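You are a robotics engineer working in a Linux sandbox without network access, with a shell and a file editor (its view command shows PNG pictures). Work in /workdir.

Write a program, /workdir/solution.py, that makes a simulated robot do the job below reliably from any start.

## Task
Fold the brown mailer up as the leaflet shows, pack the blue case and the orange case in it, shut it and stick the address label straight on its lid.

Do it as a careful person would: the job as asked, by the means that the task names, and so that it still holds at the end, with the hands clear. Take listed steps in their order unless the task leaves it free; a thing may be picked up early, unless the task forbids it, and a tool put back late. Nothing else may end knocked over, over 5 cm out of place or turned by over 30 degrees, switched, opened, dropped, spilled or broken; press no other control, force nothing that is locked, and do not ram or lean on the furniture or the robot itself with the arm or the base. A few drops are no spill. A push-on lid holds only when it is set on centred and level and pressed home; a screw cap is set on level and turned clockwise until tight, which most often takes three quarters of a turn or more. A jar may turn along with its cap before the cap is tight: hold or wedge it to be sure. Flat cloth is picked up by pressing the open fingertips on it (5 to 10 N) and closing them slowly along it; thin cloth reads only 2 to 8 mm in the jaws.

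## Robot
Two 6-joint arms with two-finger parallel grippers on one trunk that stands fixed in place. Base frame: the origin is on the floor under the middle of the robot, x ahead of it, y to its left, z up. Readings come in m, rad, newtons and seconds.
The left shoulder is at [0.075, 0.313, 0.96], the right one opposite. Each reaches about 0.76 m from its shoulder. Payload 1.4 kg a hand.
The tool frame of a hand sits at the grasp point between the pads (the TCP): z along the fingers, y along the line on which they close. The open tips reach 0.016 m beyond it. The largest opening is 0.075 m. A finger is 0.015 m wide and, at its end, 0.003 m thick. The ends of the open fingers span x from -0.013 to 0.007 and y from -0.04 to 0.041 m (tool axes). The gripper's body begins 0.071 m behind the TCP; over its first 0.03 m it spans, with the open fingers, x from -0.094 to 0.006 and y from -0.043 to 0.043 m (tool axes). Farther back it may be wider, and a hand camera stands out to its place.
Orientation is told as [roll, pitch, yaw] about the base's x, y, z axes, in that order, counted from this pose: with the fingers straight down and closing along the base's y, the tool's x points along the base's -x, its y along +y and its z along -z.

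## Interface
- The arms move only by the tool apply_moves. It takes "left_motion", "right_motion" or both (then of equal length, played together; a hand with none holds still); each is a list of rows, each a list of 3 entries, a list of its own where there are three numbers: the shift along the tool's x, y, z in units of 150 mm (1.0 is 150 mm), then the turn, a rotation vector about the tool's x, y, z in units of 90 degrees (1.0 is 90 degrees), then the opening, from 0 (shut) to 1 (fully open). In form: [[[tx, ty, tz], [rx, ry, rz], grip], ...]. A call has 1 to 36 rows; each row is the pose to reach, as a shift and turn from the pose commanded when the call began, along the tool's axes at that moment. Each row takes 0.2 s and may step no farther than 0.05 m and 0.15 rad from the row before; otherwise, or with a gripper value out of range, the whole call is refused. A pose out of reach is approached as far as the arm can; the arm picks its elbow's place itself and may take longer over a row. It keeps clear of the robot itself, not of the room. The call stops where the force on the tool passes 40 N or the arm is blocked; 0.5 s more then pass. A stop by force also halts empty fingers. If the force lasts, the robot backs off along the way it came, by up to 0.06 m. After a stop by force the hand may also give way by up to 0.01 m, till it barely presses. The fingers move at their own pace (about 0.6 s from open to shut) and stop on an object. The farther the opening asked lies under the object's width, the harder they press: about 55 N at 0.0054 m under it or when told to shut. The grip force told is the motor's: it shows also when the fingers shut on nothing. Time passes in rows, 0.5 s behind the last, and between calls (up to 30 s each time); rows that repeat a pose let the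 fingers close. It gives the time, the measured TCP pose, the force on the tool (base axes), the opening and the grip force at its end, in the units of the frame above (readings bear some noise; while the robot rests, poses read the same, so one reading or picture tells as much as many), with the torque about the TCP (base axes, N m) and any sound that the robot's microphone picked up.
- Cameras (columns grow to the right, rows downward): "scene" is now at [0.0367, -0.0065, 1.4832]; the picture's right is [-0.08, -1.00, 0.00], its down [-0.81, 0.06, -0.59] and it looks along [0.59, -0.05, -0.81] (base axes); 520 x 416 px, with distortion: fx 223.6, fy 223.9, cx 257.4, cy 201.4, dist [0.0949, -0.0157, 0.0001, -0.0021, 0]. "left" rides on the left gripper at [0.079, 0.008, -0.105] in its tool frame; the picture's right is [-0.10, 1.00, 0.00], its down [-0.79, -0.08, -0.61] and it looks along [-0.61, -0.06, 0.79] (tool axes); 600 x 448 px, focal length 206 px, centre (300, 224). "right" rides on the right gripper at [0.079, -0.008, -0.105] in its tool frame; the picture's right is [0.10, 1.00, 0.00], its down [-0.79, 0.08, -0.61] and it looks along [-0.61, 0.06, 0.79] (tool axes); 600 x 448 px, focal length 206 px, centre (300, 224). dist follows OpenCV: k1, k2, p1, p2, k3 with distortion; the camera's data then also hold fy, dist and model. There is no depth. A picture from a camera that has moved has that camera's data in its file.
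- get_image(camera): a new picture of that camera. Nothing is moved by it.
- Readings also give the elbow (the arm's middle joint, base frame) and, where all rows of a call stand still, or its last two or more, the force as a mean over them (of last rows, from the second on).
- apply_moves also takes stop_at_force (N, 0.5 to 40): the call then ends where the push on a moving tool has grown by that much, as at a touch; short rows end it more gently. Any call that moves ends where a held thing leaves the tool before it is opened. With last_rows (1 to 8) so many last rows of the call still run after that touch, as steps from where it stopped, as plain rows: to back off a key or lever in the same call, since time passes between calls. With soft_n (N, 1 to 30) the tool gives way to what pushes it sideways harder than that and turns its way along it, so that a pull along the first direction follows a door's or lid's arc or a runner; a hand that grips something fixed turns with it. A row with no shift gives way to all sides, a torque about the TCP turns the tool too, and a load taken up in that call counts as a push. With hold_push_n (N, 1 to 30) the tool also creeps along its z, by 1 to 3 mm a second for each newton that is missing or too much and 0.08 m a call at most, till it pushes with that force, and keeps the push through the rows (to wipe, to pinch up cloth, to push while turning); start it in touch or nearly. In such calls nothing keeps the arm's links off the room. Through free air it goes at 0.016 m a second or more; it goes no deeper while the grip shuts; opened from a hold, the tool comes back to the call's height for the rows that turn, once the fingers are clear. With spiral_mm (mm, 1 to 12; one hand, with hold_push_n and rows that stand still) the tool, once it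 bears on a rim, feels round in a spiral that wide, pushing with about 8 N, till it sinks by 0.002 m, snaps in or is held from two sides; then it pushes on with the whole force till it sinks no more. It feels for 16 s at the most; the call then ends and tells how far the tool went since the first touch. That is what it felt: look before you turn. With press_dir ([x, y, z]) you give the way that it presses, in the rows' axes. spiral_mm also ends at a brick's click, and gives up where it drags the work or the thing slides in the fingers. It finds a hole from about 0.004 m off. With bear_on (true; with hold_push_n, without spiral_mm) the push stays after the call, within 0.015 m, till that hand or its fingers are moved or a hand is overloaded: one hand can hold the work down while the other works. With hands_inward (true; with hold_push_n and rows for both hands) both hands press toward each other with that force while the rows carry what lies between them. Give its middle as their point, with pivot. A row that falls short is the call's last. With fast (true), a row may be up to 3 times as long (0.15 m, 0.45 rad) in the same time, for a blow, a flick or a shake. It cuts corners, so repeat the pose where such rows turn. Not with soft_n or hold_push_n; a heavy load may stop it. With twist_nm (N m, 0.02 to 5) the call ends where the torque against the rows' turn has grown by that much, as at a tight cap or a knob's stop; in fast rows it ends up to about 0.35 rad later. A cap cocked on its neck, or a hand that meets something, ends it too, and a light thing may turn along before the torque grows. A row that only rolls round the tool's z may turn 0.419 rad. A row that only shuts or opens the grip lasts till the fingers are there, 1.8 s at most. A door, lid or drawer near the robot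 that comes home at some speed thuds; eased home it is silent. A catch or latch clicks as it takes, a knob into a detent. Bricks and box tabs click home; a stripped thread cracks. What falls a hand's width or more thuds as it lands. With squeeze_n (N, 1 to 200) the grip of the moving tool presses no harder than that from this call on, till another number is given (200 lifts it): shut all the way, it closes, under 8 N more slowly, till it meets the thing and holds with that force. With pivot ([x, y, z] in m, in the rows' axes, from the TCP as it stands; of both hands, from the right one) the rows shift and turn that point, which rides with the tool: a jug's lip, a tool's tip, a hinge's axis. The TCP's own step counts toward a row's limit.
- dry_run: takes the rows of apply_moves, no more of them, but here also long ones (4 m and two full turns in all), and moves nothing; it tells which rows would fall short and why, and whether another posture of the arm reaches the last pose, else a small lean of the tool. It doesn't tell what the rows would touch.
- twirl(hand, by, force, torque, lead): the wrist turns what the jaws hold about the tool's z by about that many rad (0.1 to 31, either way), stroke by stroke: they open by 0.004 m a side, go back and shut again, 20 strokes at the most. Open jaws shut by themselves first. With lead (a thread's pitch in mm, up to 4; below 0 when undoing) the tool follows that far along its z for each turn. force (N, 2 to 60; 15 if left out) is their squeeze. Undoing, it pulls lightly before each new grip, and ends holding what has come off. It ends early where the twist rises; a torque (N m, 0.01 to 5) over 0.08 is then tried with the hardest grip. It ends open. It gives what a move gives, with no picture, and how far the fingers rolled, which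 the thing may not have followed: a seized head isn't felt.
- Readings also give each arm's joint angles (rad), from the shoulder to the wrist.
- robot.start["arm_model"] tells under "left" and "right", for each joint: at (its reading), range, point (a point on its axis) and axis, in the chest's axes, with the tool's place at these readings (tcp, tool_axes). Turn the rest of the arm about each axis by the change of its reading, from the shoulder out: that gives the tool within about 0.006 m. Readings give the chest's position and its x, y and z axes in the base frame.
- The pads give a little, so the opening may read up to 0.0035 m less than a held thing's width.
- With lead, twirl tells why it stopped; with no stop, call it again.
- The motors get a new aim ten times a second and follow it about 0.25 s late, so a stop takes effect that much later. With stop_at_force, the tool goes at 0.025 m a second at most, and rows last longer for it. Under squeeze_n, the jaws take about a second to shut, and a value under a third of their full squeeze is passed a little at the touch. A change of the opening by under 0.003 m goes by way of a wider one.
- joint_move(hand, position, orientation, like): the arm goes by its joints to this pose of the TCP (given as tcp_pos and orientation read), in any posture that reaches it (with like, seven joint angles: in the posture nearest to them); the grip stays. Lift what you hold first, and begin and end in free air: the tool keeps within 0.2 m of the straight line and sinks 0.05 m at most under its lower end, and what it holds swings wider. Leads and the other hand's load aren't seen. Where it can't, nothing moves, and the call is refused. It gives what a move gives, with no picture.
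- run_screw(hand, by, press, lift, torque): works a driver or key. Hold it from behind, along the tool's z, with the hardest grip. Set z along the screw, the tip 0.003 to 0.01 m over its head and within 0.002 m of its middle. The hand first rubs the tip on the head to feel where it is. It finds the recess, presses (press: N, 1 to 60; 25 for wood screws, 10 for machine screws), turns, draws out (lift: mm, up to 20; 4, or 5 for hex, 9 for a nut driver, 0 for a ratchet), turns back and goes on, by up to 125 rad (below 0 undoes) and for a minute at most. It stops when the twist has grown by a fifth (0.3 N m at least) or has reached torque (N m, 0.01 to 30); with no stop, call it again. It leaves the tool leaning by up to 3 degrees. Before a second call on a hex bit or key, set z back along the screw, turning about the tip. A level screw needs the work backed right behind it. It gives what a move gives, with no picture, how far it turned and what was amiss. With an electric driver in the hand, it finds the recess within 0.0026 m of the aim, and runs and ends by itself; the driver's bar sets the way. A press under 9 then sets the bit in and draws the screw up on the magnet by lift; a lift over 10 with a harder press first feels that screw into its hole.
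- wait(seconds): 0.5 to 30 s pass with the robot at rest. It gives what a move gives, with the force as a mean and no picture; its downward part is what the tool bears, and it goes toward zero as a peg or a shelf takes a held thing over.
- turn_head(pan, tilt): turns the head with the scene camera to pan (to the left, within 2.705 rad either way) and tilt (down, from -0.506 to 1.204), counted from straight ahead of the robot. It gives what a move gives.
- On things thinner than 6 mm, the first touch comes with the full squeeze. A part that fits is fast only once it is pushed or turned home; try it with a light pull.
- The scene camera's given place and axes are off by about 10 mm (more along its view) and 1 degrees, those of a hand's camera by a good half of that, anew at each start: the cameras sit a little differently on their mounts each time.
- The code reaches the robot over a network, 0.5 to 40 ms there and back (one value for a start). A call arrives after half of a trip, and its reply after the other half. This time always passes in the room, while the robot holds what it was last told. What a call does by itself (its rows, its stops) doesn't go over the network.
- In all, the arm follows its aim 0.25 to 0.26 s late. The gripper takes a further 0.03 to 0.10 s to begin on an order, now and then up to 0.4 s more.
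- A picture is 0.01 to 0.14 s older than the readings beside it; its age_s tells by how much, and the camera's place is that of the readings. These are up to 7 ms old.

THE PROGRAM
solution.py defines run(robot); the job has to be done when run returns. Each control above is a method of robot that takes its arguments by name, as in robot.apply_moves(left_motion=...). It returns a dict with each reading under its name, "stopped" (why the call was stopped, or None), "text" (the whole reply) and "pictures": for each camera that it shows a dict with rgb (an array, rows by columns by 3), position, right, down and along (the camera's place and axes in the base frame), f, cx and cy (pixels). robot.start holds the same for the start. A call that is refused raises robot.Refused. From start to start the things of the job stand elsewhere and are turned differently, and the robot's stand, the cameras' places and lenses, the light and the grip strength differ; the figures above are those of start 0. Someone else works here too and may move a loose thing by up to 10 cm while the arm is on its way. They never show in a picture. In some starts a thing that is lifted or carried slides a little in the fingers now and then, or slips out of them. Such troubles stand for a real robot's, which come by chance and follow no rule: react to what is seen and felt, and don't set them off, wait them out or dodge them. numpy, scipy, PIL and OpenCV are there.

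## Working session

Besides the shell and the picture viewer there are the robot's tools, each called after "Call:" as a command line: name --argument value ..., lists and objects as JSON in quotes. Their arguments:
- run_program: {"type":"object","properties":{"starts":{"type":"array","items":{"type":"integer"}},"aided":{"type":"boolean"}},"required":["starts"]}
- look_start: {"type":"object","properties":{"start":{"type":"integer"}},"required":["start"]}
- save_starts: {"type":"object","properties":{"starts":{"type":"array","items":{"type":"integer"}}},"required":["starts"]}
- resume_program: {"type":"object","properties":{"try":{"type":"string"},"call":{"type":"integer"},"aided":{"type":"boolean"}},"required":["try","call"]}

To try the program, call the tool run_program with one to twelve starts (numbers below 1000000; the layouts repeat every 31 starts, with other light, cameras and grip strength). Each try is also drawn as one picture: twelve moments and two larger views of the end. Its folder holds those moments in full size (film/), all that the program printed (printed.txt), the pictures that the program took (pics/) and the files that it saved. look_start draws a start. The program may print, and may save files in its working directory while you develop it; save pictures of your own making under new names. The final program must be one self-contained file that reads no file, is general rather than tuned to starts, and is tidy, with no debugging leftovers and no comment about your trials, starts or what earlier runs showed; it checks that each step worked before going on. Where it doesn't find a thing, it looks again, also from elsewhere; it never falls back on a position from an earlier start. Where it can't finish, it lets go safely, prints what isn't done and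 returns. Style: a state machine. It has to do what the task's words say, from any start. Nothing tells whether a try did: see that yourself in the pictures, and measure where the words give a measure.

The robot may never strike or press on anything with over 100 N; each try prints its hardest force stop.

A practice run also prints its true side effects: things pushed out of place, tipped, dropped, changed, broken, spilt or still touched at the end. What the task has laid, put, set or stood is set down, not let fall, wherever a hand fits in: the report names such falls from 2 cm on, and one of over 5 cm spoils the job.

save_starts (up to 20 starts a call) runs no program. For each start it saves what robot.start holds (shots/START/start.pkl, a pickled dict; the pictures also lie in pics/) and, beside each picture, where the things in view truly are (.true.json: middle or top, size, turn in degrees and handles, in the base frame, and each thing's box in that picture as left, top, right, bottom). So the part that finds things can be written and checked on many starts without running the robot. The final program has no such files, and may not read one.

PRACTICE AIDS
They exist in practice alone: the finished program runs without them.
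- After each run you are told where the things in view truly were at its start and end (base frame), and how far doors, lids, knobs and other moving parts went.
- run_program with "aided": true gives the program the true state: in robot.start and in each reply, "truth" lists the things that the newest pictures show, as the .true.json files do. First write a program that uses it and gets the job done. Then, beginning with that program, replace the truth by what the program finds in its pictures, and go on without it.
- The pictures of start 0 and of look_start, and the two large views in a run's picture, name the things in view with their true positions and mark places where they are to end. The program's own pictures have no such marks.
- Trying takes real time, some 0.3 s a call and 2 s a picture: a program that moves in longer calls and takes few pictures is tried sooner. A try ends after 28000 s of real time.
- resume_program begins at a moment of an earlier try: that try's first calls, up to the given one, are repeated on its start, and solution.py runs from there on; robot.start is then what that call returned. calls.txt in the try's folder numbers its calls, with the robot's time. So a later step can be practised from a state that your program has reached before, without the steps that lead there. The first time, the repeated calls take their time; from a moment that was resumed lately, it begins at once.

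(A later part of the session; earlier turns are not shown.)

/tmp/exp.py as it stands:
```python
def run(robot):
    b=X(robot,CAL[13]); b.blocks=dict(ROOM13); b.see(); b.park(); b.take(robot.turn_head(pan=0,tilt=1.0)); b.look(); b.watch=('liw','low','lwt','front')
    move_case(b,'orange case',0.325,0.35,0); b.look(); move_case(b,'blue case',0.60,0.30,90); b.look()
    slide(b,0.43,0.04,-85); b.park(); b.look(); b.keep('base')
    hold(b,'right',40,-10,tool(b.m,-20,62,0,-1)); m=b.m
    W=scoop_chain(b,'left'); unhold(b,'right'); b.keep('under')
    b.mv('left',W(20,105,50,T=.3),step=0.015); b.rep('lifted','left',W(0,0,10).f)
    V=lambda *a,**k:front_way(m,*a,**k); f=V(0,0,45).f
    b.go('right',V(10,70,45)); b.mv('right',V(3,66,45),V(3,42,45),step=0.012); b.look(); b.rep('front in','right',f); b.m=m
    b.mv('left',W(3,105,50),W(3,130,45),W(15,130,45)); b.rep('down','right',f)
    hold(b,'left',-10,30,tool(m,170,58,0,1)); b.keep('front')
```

View /workdir/runs/044_start13/film.png

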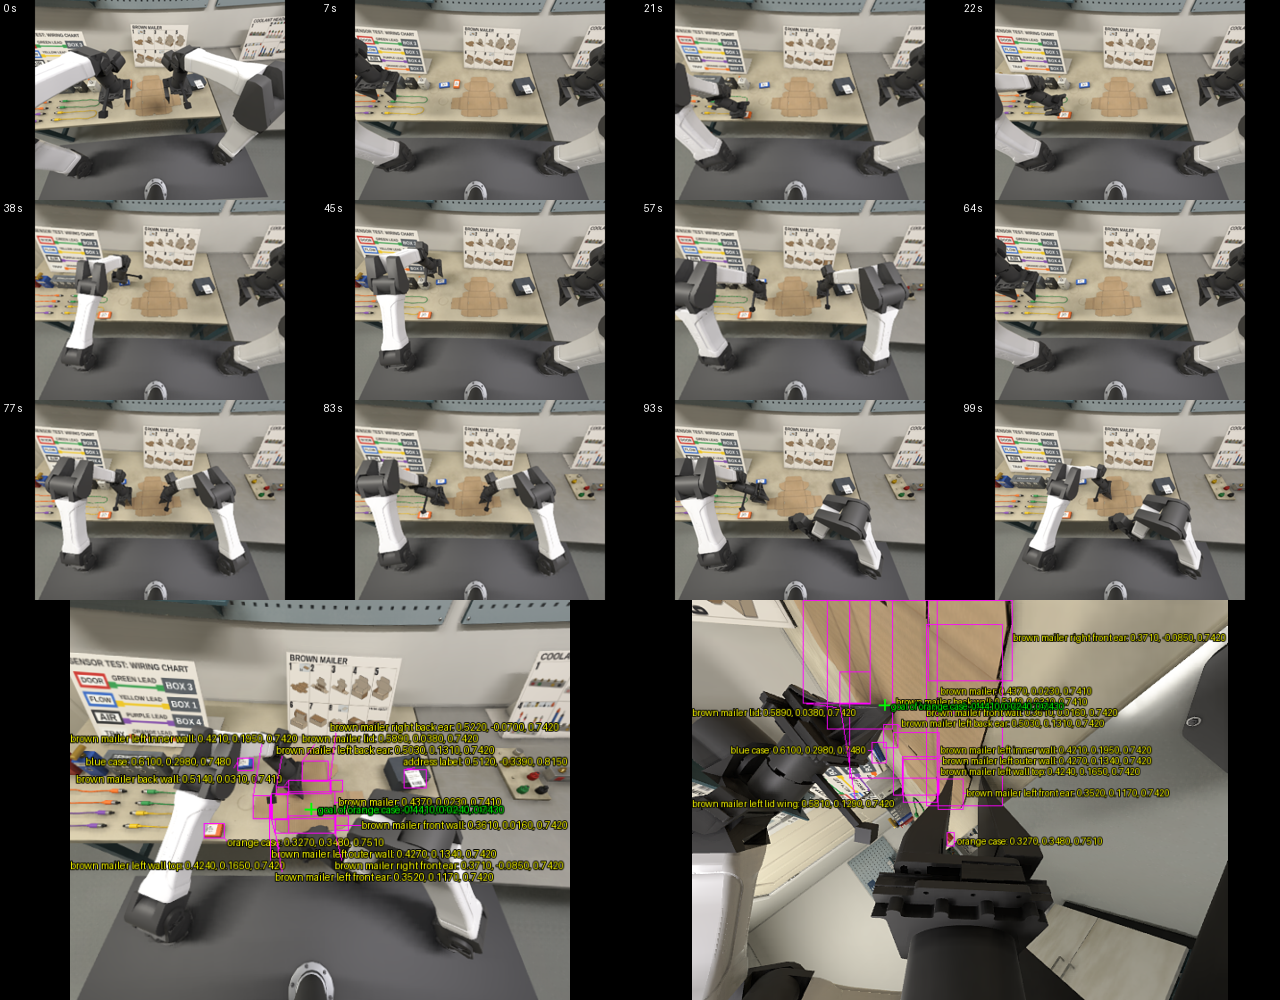

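```bash
cd /workdir; ls; ls src dev; wc -l src/* dev/*; cat mk.sh; cat l
```

```text
__pycache__
dev
l
mk.sh
my
pics
runs
shots
solution.py
src
start0
dev:
base0.py
cal.py
cal2.py
fake.py
kin0.py
lay.py
opt.py
show.py
stiff.py
t1.py
t2.py
t3.py
t4.py
t5.py
t6.py
t7.py
t8.py
t9.py
view.py
x.py

src:
a_geom.py
b_rig.py
c_model.py
d_plan.py
   95 src/a_geom.py
  138 src/b_rig.py
  121 src/c_model.py
   92 src/d_plan.py
   81 dev/base0.py
   28 dev/cal.py
   13 dev/cal2.py
   32 dev/fake.py
   25 dev/kin0.py
   11 dev/lay.py
   10 dev/opt.py
   20 dev/show.py
   16 dev/stiff.py
   21 dev/t1.py
   64 dev/t2.py
   34 dev/t3.py
   34 dev/t4.py
   14 dev/t5.py
   37 dev/t6.py
   13 dev/t7.py
   18 dev/t8.py
   13 dev/t9.py
   43 dev/view.py
  217 dev/x.py
 1190 total
#!/bin/bash
# experiment build: library + dev helpers + stdin, then a kinematic smoke test
cd /workdir; cat - > /tmp/exp.py; cat src/[a-d]_*.py dev/x.py /tmp/exp.py > solution.py; python dev/fake.py $1 2>&1 | tail -${2:-25}
#!/bin/bash
cat $(ls -d /workdir/runs/*|tail -1)/log.txt | cut -c1-260; tail -1 $(ls -d /workdir/runs/*|tail -1)/calls.txt
```

```bash
cd /workdir; cat src/a_geom.py src/b_rig.py
```

```text
import cv2
import numpy as np
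from scipy.ndimage import gaussian_filter1d
from scipy.optimize import least_squares
from scipy.sparse.csgraph import dijkstra
from scipy.spatial.transform import Rotation

# ---------------------------------------------------------------- geometry

TABLE = 0.74
HANDS = ("left", "right")
SIDE = {"left": 1, "right": -1}
OTHER = {"left": "right", "right": "left"}
DOWN = np.diag([-1.0, 1.0, -1.0])
EX, EY, EZ = np.eye(3)
DEG = np.pi / 180


def rot_x(a):
    c, s = np.cos(a), np.sin(a)
    return np.array([[1, 0, 0], [0, c, -s], [0, s, c]])


def rot_y(a):
    c, s = np.cos(a), np.sin(a)
    return np.array([[c, 0, s], [0, 1, 0], [-s, 0, c]])


def rot_z(a):
    c, s = np.cos(a), np.sin(a)
    return np.array([[c, -s, 0], [s, c, 0], [0, 0, 1]])


def rot(vector):
    return cv2.Rodrigues(np.asarray(vector, float))[0]


def rotvec(R):
    return Rotation.from_matrix(R).as_rotvec()


def unit(v):
    v = np.asarray(v, float)
    return v / np.linalg.norm(v)


def wrap(a, period=2 * np.pi):
    return (a + period / 2) % period - period / 2


def aim(fingers, camera_side):
    """Tool axes with the fingers along one direction and the camera toward another."""
    z = unit(fingers)
    y = unit(np.cross(z, camera_side))
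    return np.array([np.cross(y, z), y, z]).T


# ---------------------------------------------------------------- arm kinematics

Q_LOW = np.array([-2.583, -1.536, 0.45, -1.536, 0.035, -2.059])
Q_HIGH = np.array([3.019, 2.059, 3.054, 1.536, 3.107, 2.059])
UPPER, FORE, FORE_BEND = 0.264, np.hypot(0.245, 0.06), np.arctan2(0.06, 0.245)
WRIST = np.array([0.044, 0, 0.1663])


def shoulder(hand):
    return np.array([0.06, 0.3 * SIDE[hand], 0.96])


def joints_for(hand, p, R):
    """Joint angles that give a tool pose, or come nearest to it."""
    s = SIDE[hand]
    w = p - R @ WRIST - shoulder(hand)
    pan = np.arctan2(w[1], w[0])
    M = rot_z(-pan) @ R @ DOWN
    pitch, lean, roll = np.arctan2(M[0, 2], M[2, 2]), -np.arcsin(M[1, 2]), np.arctan2(M[1, 0], M[1, 1])
    r, z = np.hypot(w[0], w[1]) - 0.02 + 0.074 * np.sin(pitch), w[2] + 0.074 * np.cos(pitch)
    bend = np.arccos(np.clip((r * r + z * z - UPPER ** 2 - FORE ** 2) / (2 * UPPER * FORE), -1, 1))
    q2 = np.arctan2(r, z) - np.arctan2(FORE * np.sin(bend), UPPER + FORE * np.cos(bend))
    q3 = bend + FORE_BEND
    return np.array([-s * pan, q2, q3, pitch - q2 - q3 + np.pi, np.pi / 2 + s * lean, s * roll])


def chain(hand, q):
    """Tool position and axes at some joint angles, with a point on each joint's axis and its direction."""
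    s = SIDE[hand]
    R = rot_z(-s * q[0])
    points, axes = [shoulder(hand), shoulder(hand) + R @ [0.02, 0, 0]], [-s * EZ] + [R[:, 1]] * 3
    for angle, link in ((q[1], [0, 0, UPPER]), (q[2] - np.pi / 2, [0.245, 0, 0.06]), (q[3] - np.pi / 2, [0, 0, -0.074])):
        R = R @ rot_y(angle)
        points.append(points[-1] + R @ link)
    axes.append(s * R[:, 0])
    R = R @ rot_x(s * (q[4] - np.pi / 2)) @ rot_z(s * q[5])
    axes.append(s * R[:, 2])
    return points[-1] + R @ DOWN @ WRIST, R @ DOWN, np.array(points + points[-1:]), np.array(axes)


# ---------------------------------------------------------------- moving the arms

OPENING = 0.075
TIP = 0.016
STIFFNESS = np.array([80.0, 80.0, 80.0, 11.0, 10.0, 10.0])
FRICTION_LAG = np.array([3.0, 7.5, 6.0, 4.5, 4.5, 4.5]) * 1e-3


class Trouble(Exception):
    """A step could not be done."""


class Way:
    """A waypoint: true tool position and axes, the opening, and the force that the fingertips are to exert."""

    def __init__(self, p, R, grip, push=(0, 0, 0)):
        self.p, self.R, self.grip, self.push = np.array(p, float), R, grip, np.array(push, float)

    def but(self, shift=(0, 0, 0), grip=None, push=None):
        return Way(self.p + shift, self.R, self.grip if grip is None else grip, self.push if push is None else push)

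    def toward(self, other, t):
        return Way(self.p + (other.p - self.p) * t, self.R @ rot(rotvec(self.R.T @ other.R) * t),
                   self.grip + (other.grip - self.grip) * t, self.push + (other.push - self.push) * t)


def at_tip(point, R, grip=0.0, finger=0, push=(0, 0, 0)):
    """The waypoint that puts the end of a finger (+1, -1; 0 for their middle) at a point."""
    return Way(point - R @ [0, finger * grip * OPENING / 2, TIP], R, grip, push)


class Arm:
    """One arm: what it was last told, and how its readings map to where it truly is."""

    def __init__(self, hand, reply):
        self.hand = hand
        self.offsets, self.shift = np.zeros(6), np.zeros(3)
        self.mount_p, self.mount_R = np.zeros(3), np.eye(3)
        self.trend = np.zeros(6)
        self.update(reply)
        self.resync(self.gap / OPENING)

    def update(self, reply):
        h = self.hand
        self.read = (np.array(reply[h + "_tcp_pos"], float),
                     Rotation.from_euler("xyz", reply[h + "_orientation"]).as_matrix() @ DOWN)
        self.force = np.array(reply[h + "_wrist_force"], float)
        self.gap = float(reply[h + "_finger_gap"])

    def resync(self, grip):
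        self.told = self.read
        self.goal = Way(*self.pose, min(grip, 1.0))
        self.last_q = joints_for(self.hand, *self.read)

    @property
    def pose(self):
        p, R = chain(self.hand, joints_for(self.hand, *self.read) + self.offsets)[:2]
        return p + self.shift, R

    def tip(self, finger=0):
        p, R = self.pose
        return p + R @ [0, finger * self.gap / 2, TIP]

    def joint_margin(self, way):
        q = joints_for(self.hand, way.p - self.shift, way.R) - self.offsets
        return min((q - Q_LOW).min(), (Q_HIGH - q).min())

    def order(self, way):
        """The pose to command for a waypoint, allowing for the joints' offsets, softness and friction."""
        q = joints_for(self.hand, way.p - self.shift, way.R)
        p, R, points, axes = chain(self.hand, q)
        torque = np.sum(axes * np.cross(p + R[:, 2] * TIP - points, way.push), 1)
        q = q - self.offsets + torque / STIFFNESS
        self.trend = np.clip(self.trend + (q - self.last_q) / FRICTION_LAG, -1, 1)
        self.last_q = q
        return chain(self.hand, q + self.trend * FRICTION_LAG)[:2]


class Rig:
    """Both arms and the cameras."""

    def __init__(self, robot):
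        self.robot = robot
        self.reply = robot.start
        self.arms = {h: Arm(h, robot.start) for h in HANDS}

    def __getitem__(self, hand):
        return self.arms[hand]

    def take(self, reply):
        self.reply = reply
        for arm in self.arms.values():
            arm.update(reply)

    def move(self, paths, step=0.035, turn=0.11, ramp=2.0, rest=0, **options):
        """Lead one or both hands through waypoints, in step with each other. Tells whether they got there."""
        paths = {h: path if isinstance(path, list) else [path] for h, path in paths.items()}
        last = {h: self[h].goal for h in paths}
        ways = []
        for i in range(max(map(len, paths.values()))):
            goal = {h: path[min(i, len(path) - 1)] for h, path in paths.items()}
            n = max(max(np.linalg.norm(goal[h].p - last[h].p) / step, np.linalg.norm(rotvec(last[h].R.T @ goal[h].R)) / turn,
                        np.linalg.norm(goal[h].push - last[h].push) / ramp) for h in paths)
            n = max(1, int(np.ceil(n - 1e-6)))
            ways += [{h: last[h].toward(goal[h], k / n) for h in paths} for k in range(1, n + 1)]
            last = goal
        rows, before = [], {h: Way(*self[h].told, self[h].goal.grip) for h in paths}
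        for way in ways + ways[-1:] * rest:
            row = {h: Way(*self[h].order(way[h]), way[h].grip) for h in paths}
            n = max(max(np.linalg.norm(row[h].p - before[h].p) / 0.049,
                        np.linalg.norm(rotvec(before[h].R.T @ row[h].R)) / 0.148) for h in paths)
            n = max(1, int(np.ceil(n)))
            rows += [{h: before[h].toward(row[h], k / n) for h in paths} for k in range(1, n + 1)]
            before = row
        for first in range(0, len(rows), 36):
            if not self._play(rows[first:first + 36], options):
                return False
        for h in paths:
            self[h].goal = last[h]
        return True

    def _play(self, rows, options):
        motion = {}
        for h in rows[0]:
            p, R = self[h].told
            motion[h + "_motion"] = [[(R.T @ (row[h].p - p) / 0.15).tolist(), (rotvec(R.T @ row[h].R) / (np.pi / 2)).tolist(),
                                      float(np.clip(row[h].grip, 0, 1))] for row in rows]
        self.take(self.robot.apply_moves(**motion, **options))
        text = self.reply["text"]
        done = self.reply["stopped"] is None and "out of reach" not in text and "robot's body" not in text
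        for h, row in rows[-1].items():
            if done:
                self[h].told = row.p, row.R
            else:
                self[h].resync(row.grip)
        return done
```

```bash
cd /workdir; cat src/c_model.py src/d_plan.py
```

```text
# ---------------------------------------------------------------- shapes of the mailer and the arms

CARD = 0.003
FLOOR_X, FLOOR_Y, EAR_X, WALL = 83.3, 49.4, 80.0, 55.2
LID_X, LID_Y, FLAP_Y = 72.0, 104.7, 200.2


def both_ways(half):
    return half + [(-x, y) for x, y in half[::-1] if x]


def panel_table():
    """Each panel: its parent, a point and the axis of its crease, and its outline in the flat blank (mm)."""
    panels = {
        "floor": (None, (0, 0), EX, both_ways([(FLOOR_X, -FLOOR_Y), (FLOOR_X, FLOOR_Y)])),
        "front": ("floor", (0, -FLOOR_Y), -EX, both_ways([(0, -93.5), (8, -97), (12, -104), (80, -104), (80, -FLOOR_Y)])),
        "back": ("floor", (0, FLOOR_Y), EX, both_ways([(80, FLOOR_Y), (80, LID_Y)])),
        "lid": ("back", (0, LID_Y), EX, both_ways([(LID_X, LID_Y), (LID_X, FLAP_Y)])),
        "flap": ("lid", (0, FLAP_Y), EX, both_ways([(67.3, FLAP_Y), (67.3, 225), (64.5, 237), (57, 245), (45, 248)]))}
    ear = [(80, 52.7), (120, 52.7), (124.3, 57), (124.3, 87), (100, 101), (80, 102.5)]
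    at_sides = {
        "front ear": ("front", EAR_X, [(x, -y) for x, y in ear[::-1]]),
        "back ear": ("back", EAR_X, ear),
        "outer": ("floor", FLOOR_X, [(FLOOR_X, -51.2), (138.5, -51.2), (138.5, 51.2), (FLOOR_X, 51.2)]),
        "top": ("outer", 138.5, [(138.5, -47), (145, -47), (145, 47), (138.5, 47)]),
        "inner": ("top", 145, [(145, -46.7), (198.3, -44), (198.3, -9), (201, -9), (201, 9), (198.3, 9), (198.3, 44), (145, 46.7)]),
        "wing": ("lid", LID_X, [(72, 107), (80, 108), (90, 113.5), (105, 128.5), (117, 147), (117, 176.5), (72, 193)])}
    for hand in HANDS:
        s = -SIDE[hand]
        for name, (parent, crease, outline) in at_sides.items():
            parent = parent if parent in panels else hand + " " + parent
            panels[hand + " " + name] = (parent, (s * crease, 0), -s * EY, [(s * x, y) for x, y in outline[::s]])
    return {name: (parent, np.array([*point, 500 * CARD]) / 1000, axis, np.array([[x, y, 500 * CARD] for x, y in outline]) / 1000)
            for name, (parent, point, axis, outline) in panels.items()}


PANELS = panel_table()


class Mailer:
    """Where the mailer is and how far each crease is folded. Its x runs to its right side, its y to the lid."""

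    def __init__(self, x, y, yaw, folds=None):
        self.x, self.y, self.yaw = x, y, yaw
        self.folds = dict.fromkeys(PANELS, 0.0) | (folds or {})

    @property
    def middle(self):
        return np.array([self.x, self.y, TABLE])

    def at(self, x, y, z):
        """A point given in the mailer's own millimetres."""
        return self.middle + self.way(x, y, z) / 1000

    def way(self, x, y, z):
        return rot_z(self.yaw) @ np.array([x, y, z], float)

    def aim(self, fingers, camera_side):
        return rot_z(self.yaw) @ aim(fingers, camera_side)

    def own(self, point):
        return (point - self.middle) @ rot_z(self.yaw) * 1000

    def folded(self, folds):
        return Mailer(self.x, self.y, self.yaw, self.folds | folds)

    def frames(self):
        """For each panel the turn and shift that take it from the flat blank to its place in the room."""
        frames = {None: (rot_z(self.yaw), self.middle)}
        for name, (parent, point, axis, _) in PANELS.items():
            R, t = frames[parent]
            turn = rot(axis * self.folds[name])
            frames[name] = R @ turn, t + R @ (point - turn @ point)
        del frames[None]
        return frames

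    def outlines(self):
        return {name: PANELS[name][3] @ R.T + t for name, (R, t) in self.frames().items()}


def polygon_distance(points, outline):
    """Distance of plane points from a polygon, below zero inside it."""
    a, d = outline[None, :, :2], (np.roll(outline, -1, 0) - outline)[None, :, :2]
    w = points[:, None, :2] - a
    t = np.clip(np.sum(w * d, 2) / np.sum(d * d, 2), 0, 1)
    distance = np.linalg.norm(w - t[..., None] * d, axis=2).min(1)
    crossing = ((w[..., 1] < 0) != (w[..., 1] < d[..., 1])) & (w[..., 0] < w[..., 1] * d[..., 0] / (d[..., 1] + 1e-12))
    return np.where(crossing.sum(1) % 2, -distance, distance)


def finger_balls():
    """Balls (x, y, z, radius) that fill one finger, with its pad in the plane y = 0."""
    balls = []
    for z, flare in ((14.5, -7), (11, -11), (6, -16), (0, -21), (-8, -28), (-18, -37), (-30, -49), (-44, -66), (-60, -90)):
        r = min(1.5 + 0.13 * (14.5 - z), 11)
        balls += [(x, r, z, r) for x in np.linspace(flare + r, 6 - r, 2 + int((6 - flare) / (2 * r + 2)))]
    return np.array(balls + [(x, 11, -78, 13) for x in np.linspace(-81, -7, 4)]) / 1000


FINGER_BALLS = finger_balls()
HAND_BALLS = np.array([(x, y, -86, 16) for x in (-78, -55, -32, -10) for y in (-28, -9, 9, 28)]
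                      + [(-44, 0, z, 31) for z in (-112, -135, -160, -185)]
                      + [(x, 0, -105, 12) for x in (0, 20, 40, 60)] + [(82, 0, -115, 27)]) / 1000


def arm_balls(hand, way):
    """Balls that fill an arm at a waypoint."""
    finger = FINGER_BALLS + [0, way.grip * OPENING / 2, 0, 0]
    balls = np.vstack([finger, finger * [1, -1, 1, 1], HAND_BALLS])
    balls[:, :3] = balls[:, :3] @ way.R.T + way.p
    points, axes = chain(hand, joints_for(hand, way.p, way.R))[2:]
    outward = SIDE[hand] * axes[4]
    links = [(*(points[4] + outward * d), 0.033) for d in (0.04, 0.065)] + [(*(points[3] + points[4]) / 2 + outward * 0.035, 0.036)]
    links += [(*(points[3] + (points[2] - points[3]) * t), 0.042 + 0.015 * t) for t in np.linspace(0, 1, 8)]
    return np.vstack([balls, links])


def gap_between(a, b):
    return (np.linalg.norm(a[:, None, :3] - b[None, :, :3], axis=2) - a[:, 3:] - b[:, 3]).min()


# ---------------------------------------------------------------- finding a way through the room

PARK = {h: Way([0.3, 0.42 * SIDE[h], 1.0], DOWN, 1.0) for h in HANDS}
TRUNK_X, TRUNK_Z = 0.16, 0.87


class Block:
    """An upright box: the middle of its top, its length along its own x and y, and its turn."""

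    def __init__(self, top, size, yaw):
        self.top, self.size, self.yaw = np.array(top, float), np.array(size, float), yaw

    def distance(self, points):
        own = (points - self.top) @ rot_z(self.yaw)
        out = np.c_[abs(own[:, :2]) - self.size / 2, own[:, 2]]
        return np.linalg.norm(np.maximum(out, 0), axis=1) + np.minimum(out.max(1), 0)


class Space:
    """What one arm has to keep clear of."""

    def __init__(self, arm, blocks, mailer=None, other=None):
        self.arm, self.hand, self.blocks = arm, arm.hand, dict(blocks)
        self.frames = mailer.frames() if mailer else {}
        self.other = arm_balls(OTHER[arm.hand], other) if other else None

    def gaps(self, way):
        """The room that is left at a waypoint, to each thing."""
        balls = arm_balls(self.hand, way)
        points, radius = balls[:, :3], balls[:, 3]
        gaps = {"joints": 0.25 * self.arm.joint_margin(way), "table": (points[:, 2] - radius).min() - TABLE,
                "trunk": (np.maximum(points[:, 0] - TRUNK_X, points[:, 2] - TRUNK_Z) - radius).min() + 0.01}
        for name, block in self.blocks.items():
            gaps[name] = (block.distance(points) - radius).min()
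        for name, (R, t) in self.frames.items():
            own = (points - t) @ R
            height = abs(own[:, 2] - CARD / 2)
            near = height - radius < 0.04
            if near.any():
                aside = np.maximum(polygon_distance(own[near], PANELS[name][3]), 0)
                gaps[name] = (np.hypot(aside, height[near]) - radius[near]).min() - CARD / 2
        if self.other is not None:
            gaps["other arm"] = gap_between(balls, self.other)
        return gaps

    def gap(self, way, but=()):
        return min(gap for name, gap in self.gaps(way).items() if name not in but)

    def line(self, a, b):
        """Waypoints from one pose to another: straight for the tool when they are close, else for the joints."""
        qa, qb = joints_for(self.hand, a.p, a.R), joints_for(self.hand, b.p, b.R)
        n = int(max(np.linalg.norm(b.p - a.p) / 0.025, abs(qb - qa).max() / 0.09)) + 1
        steps = np.linspace(0, 1, n + 1)[1:]
        if abs(qb - qa).max() < 0.9 and np.allclose(a.R, b.R):
            return [a.toward(b, t) for t in steps]
        return [Way(*chain(self.hand, qa + (qb - qa) * t)[:2], a.grip + (b.grip - a.grip) * t) for t in steps]

    def route(self, start, goal, margin=0.02):
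        """The shortest clear chain of lines between two poses, by way of poses above and behind them."""
        if self.arm.joint_margin(goal) < 0:
            raise Trouble("a pose is out of the %s arm's reach" % self.hand)
        ends = [(end, min(margin, self.gap(end) - 0.002)) for end in (start, goal)]

        def clear(way):
            return self.gap(way) >= min([margin] + [gap + 0.1 * np.linalg.norm(way.p - end.p) for end, gap in ends])

        detours = [end.but(EZ * up - end.R[:, 2] * back + EY * SIDE[self.hand] * out) for end in (start, goal)
                   for up, back, out in ((0.05, 0, 0), (0, 0.05, 0), (0.04, 0.08, 0), (0.12, 0, 0), (0.2, 0, 0), (0.12, 0.04, 0.12))]
        detours += [Way([x, y * SIDE[self.hand], z], R, goal.grip) for R in (start.R, goal.R, DOWN)
                    for x, y, z in ((0.3, 0.42, 1.0), (0.33, 0.25, 0.98))]
        nodes = [start, goal] + [way for way in detours if clear(way)]
        joints = np.array([joints_for(self.hand, way.p, way.R) for way in nodes]) * [1.5, 1.5, 1.5, 1, 1, 0.4]
        cost = np.linalg.norm(joints[:, None] - joints, axis=2) + 0.2
        checked = {}
        while True:
            length, before = dijkstra(cost, indices=0, return_predecessors=True)
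            if not np.isfinite(length[1]):
                raise Trouble("the %s arm finds no clear way" % self.hand)
            legs, i = [], 1
            while i:
                legs.insert(0, (before[i], i))
                i = before[i]
            for leg in legs:
                if leg not in checked:
                    checked[leg] = self.line(nodes[leg[0]], nodes[leg[1]])
                    if not all(map(clear, checked[leg])):
                        cost[leg] = np.inf
                        break
            else:
                return [way for leg in legs for way in checked[leg]]
```

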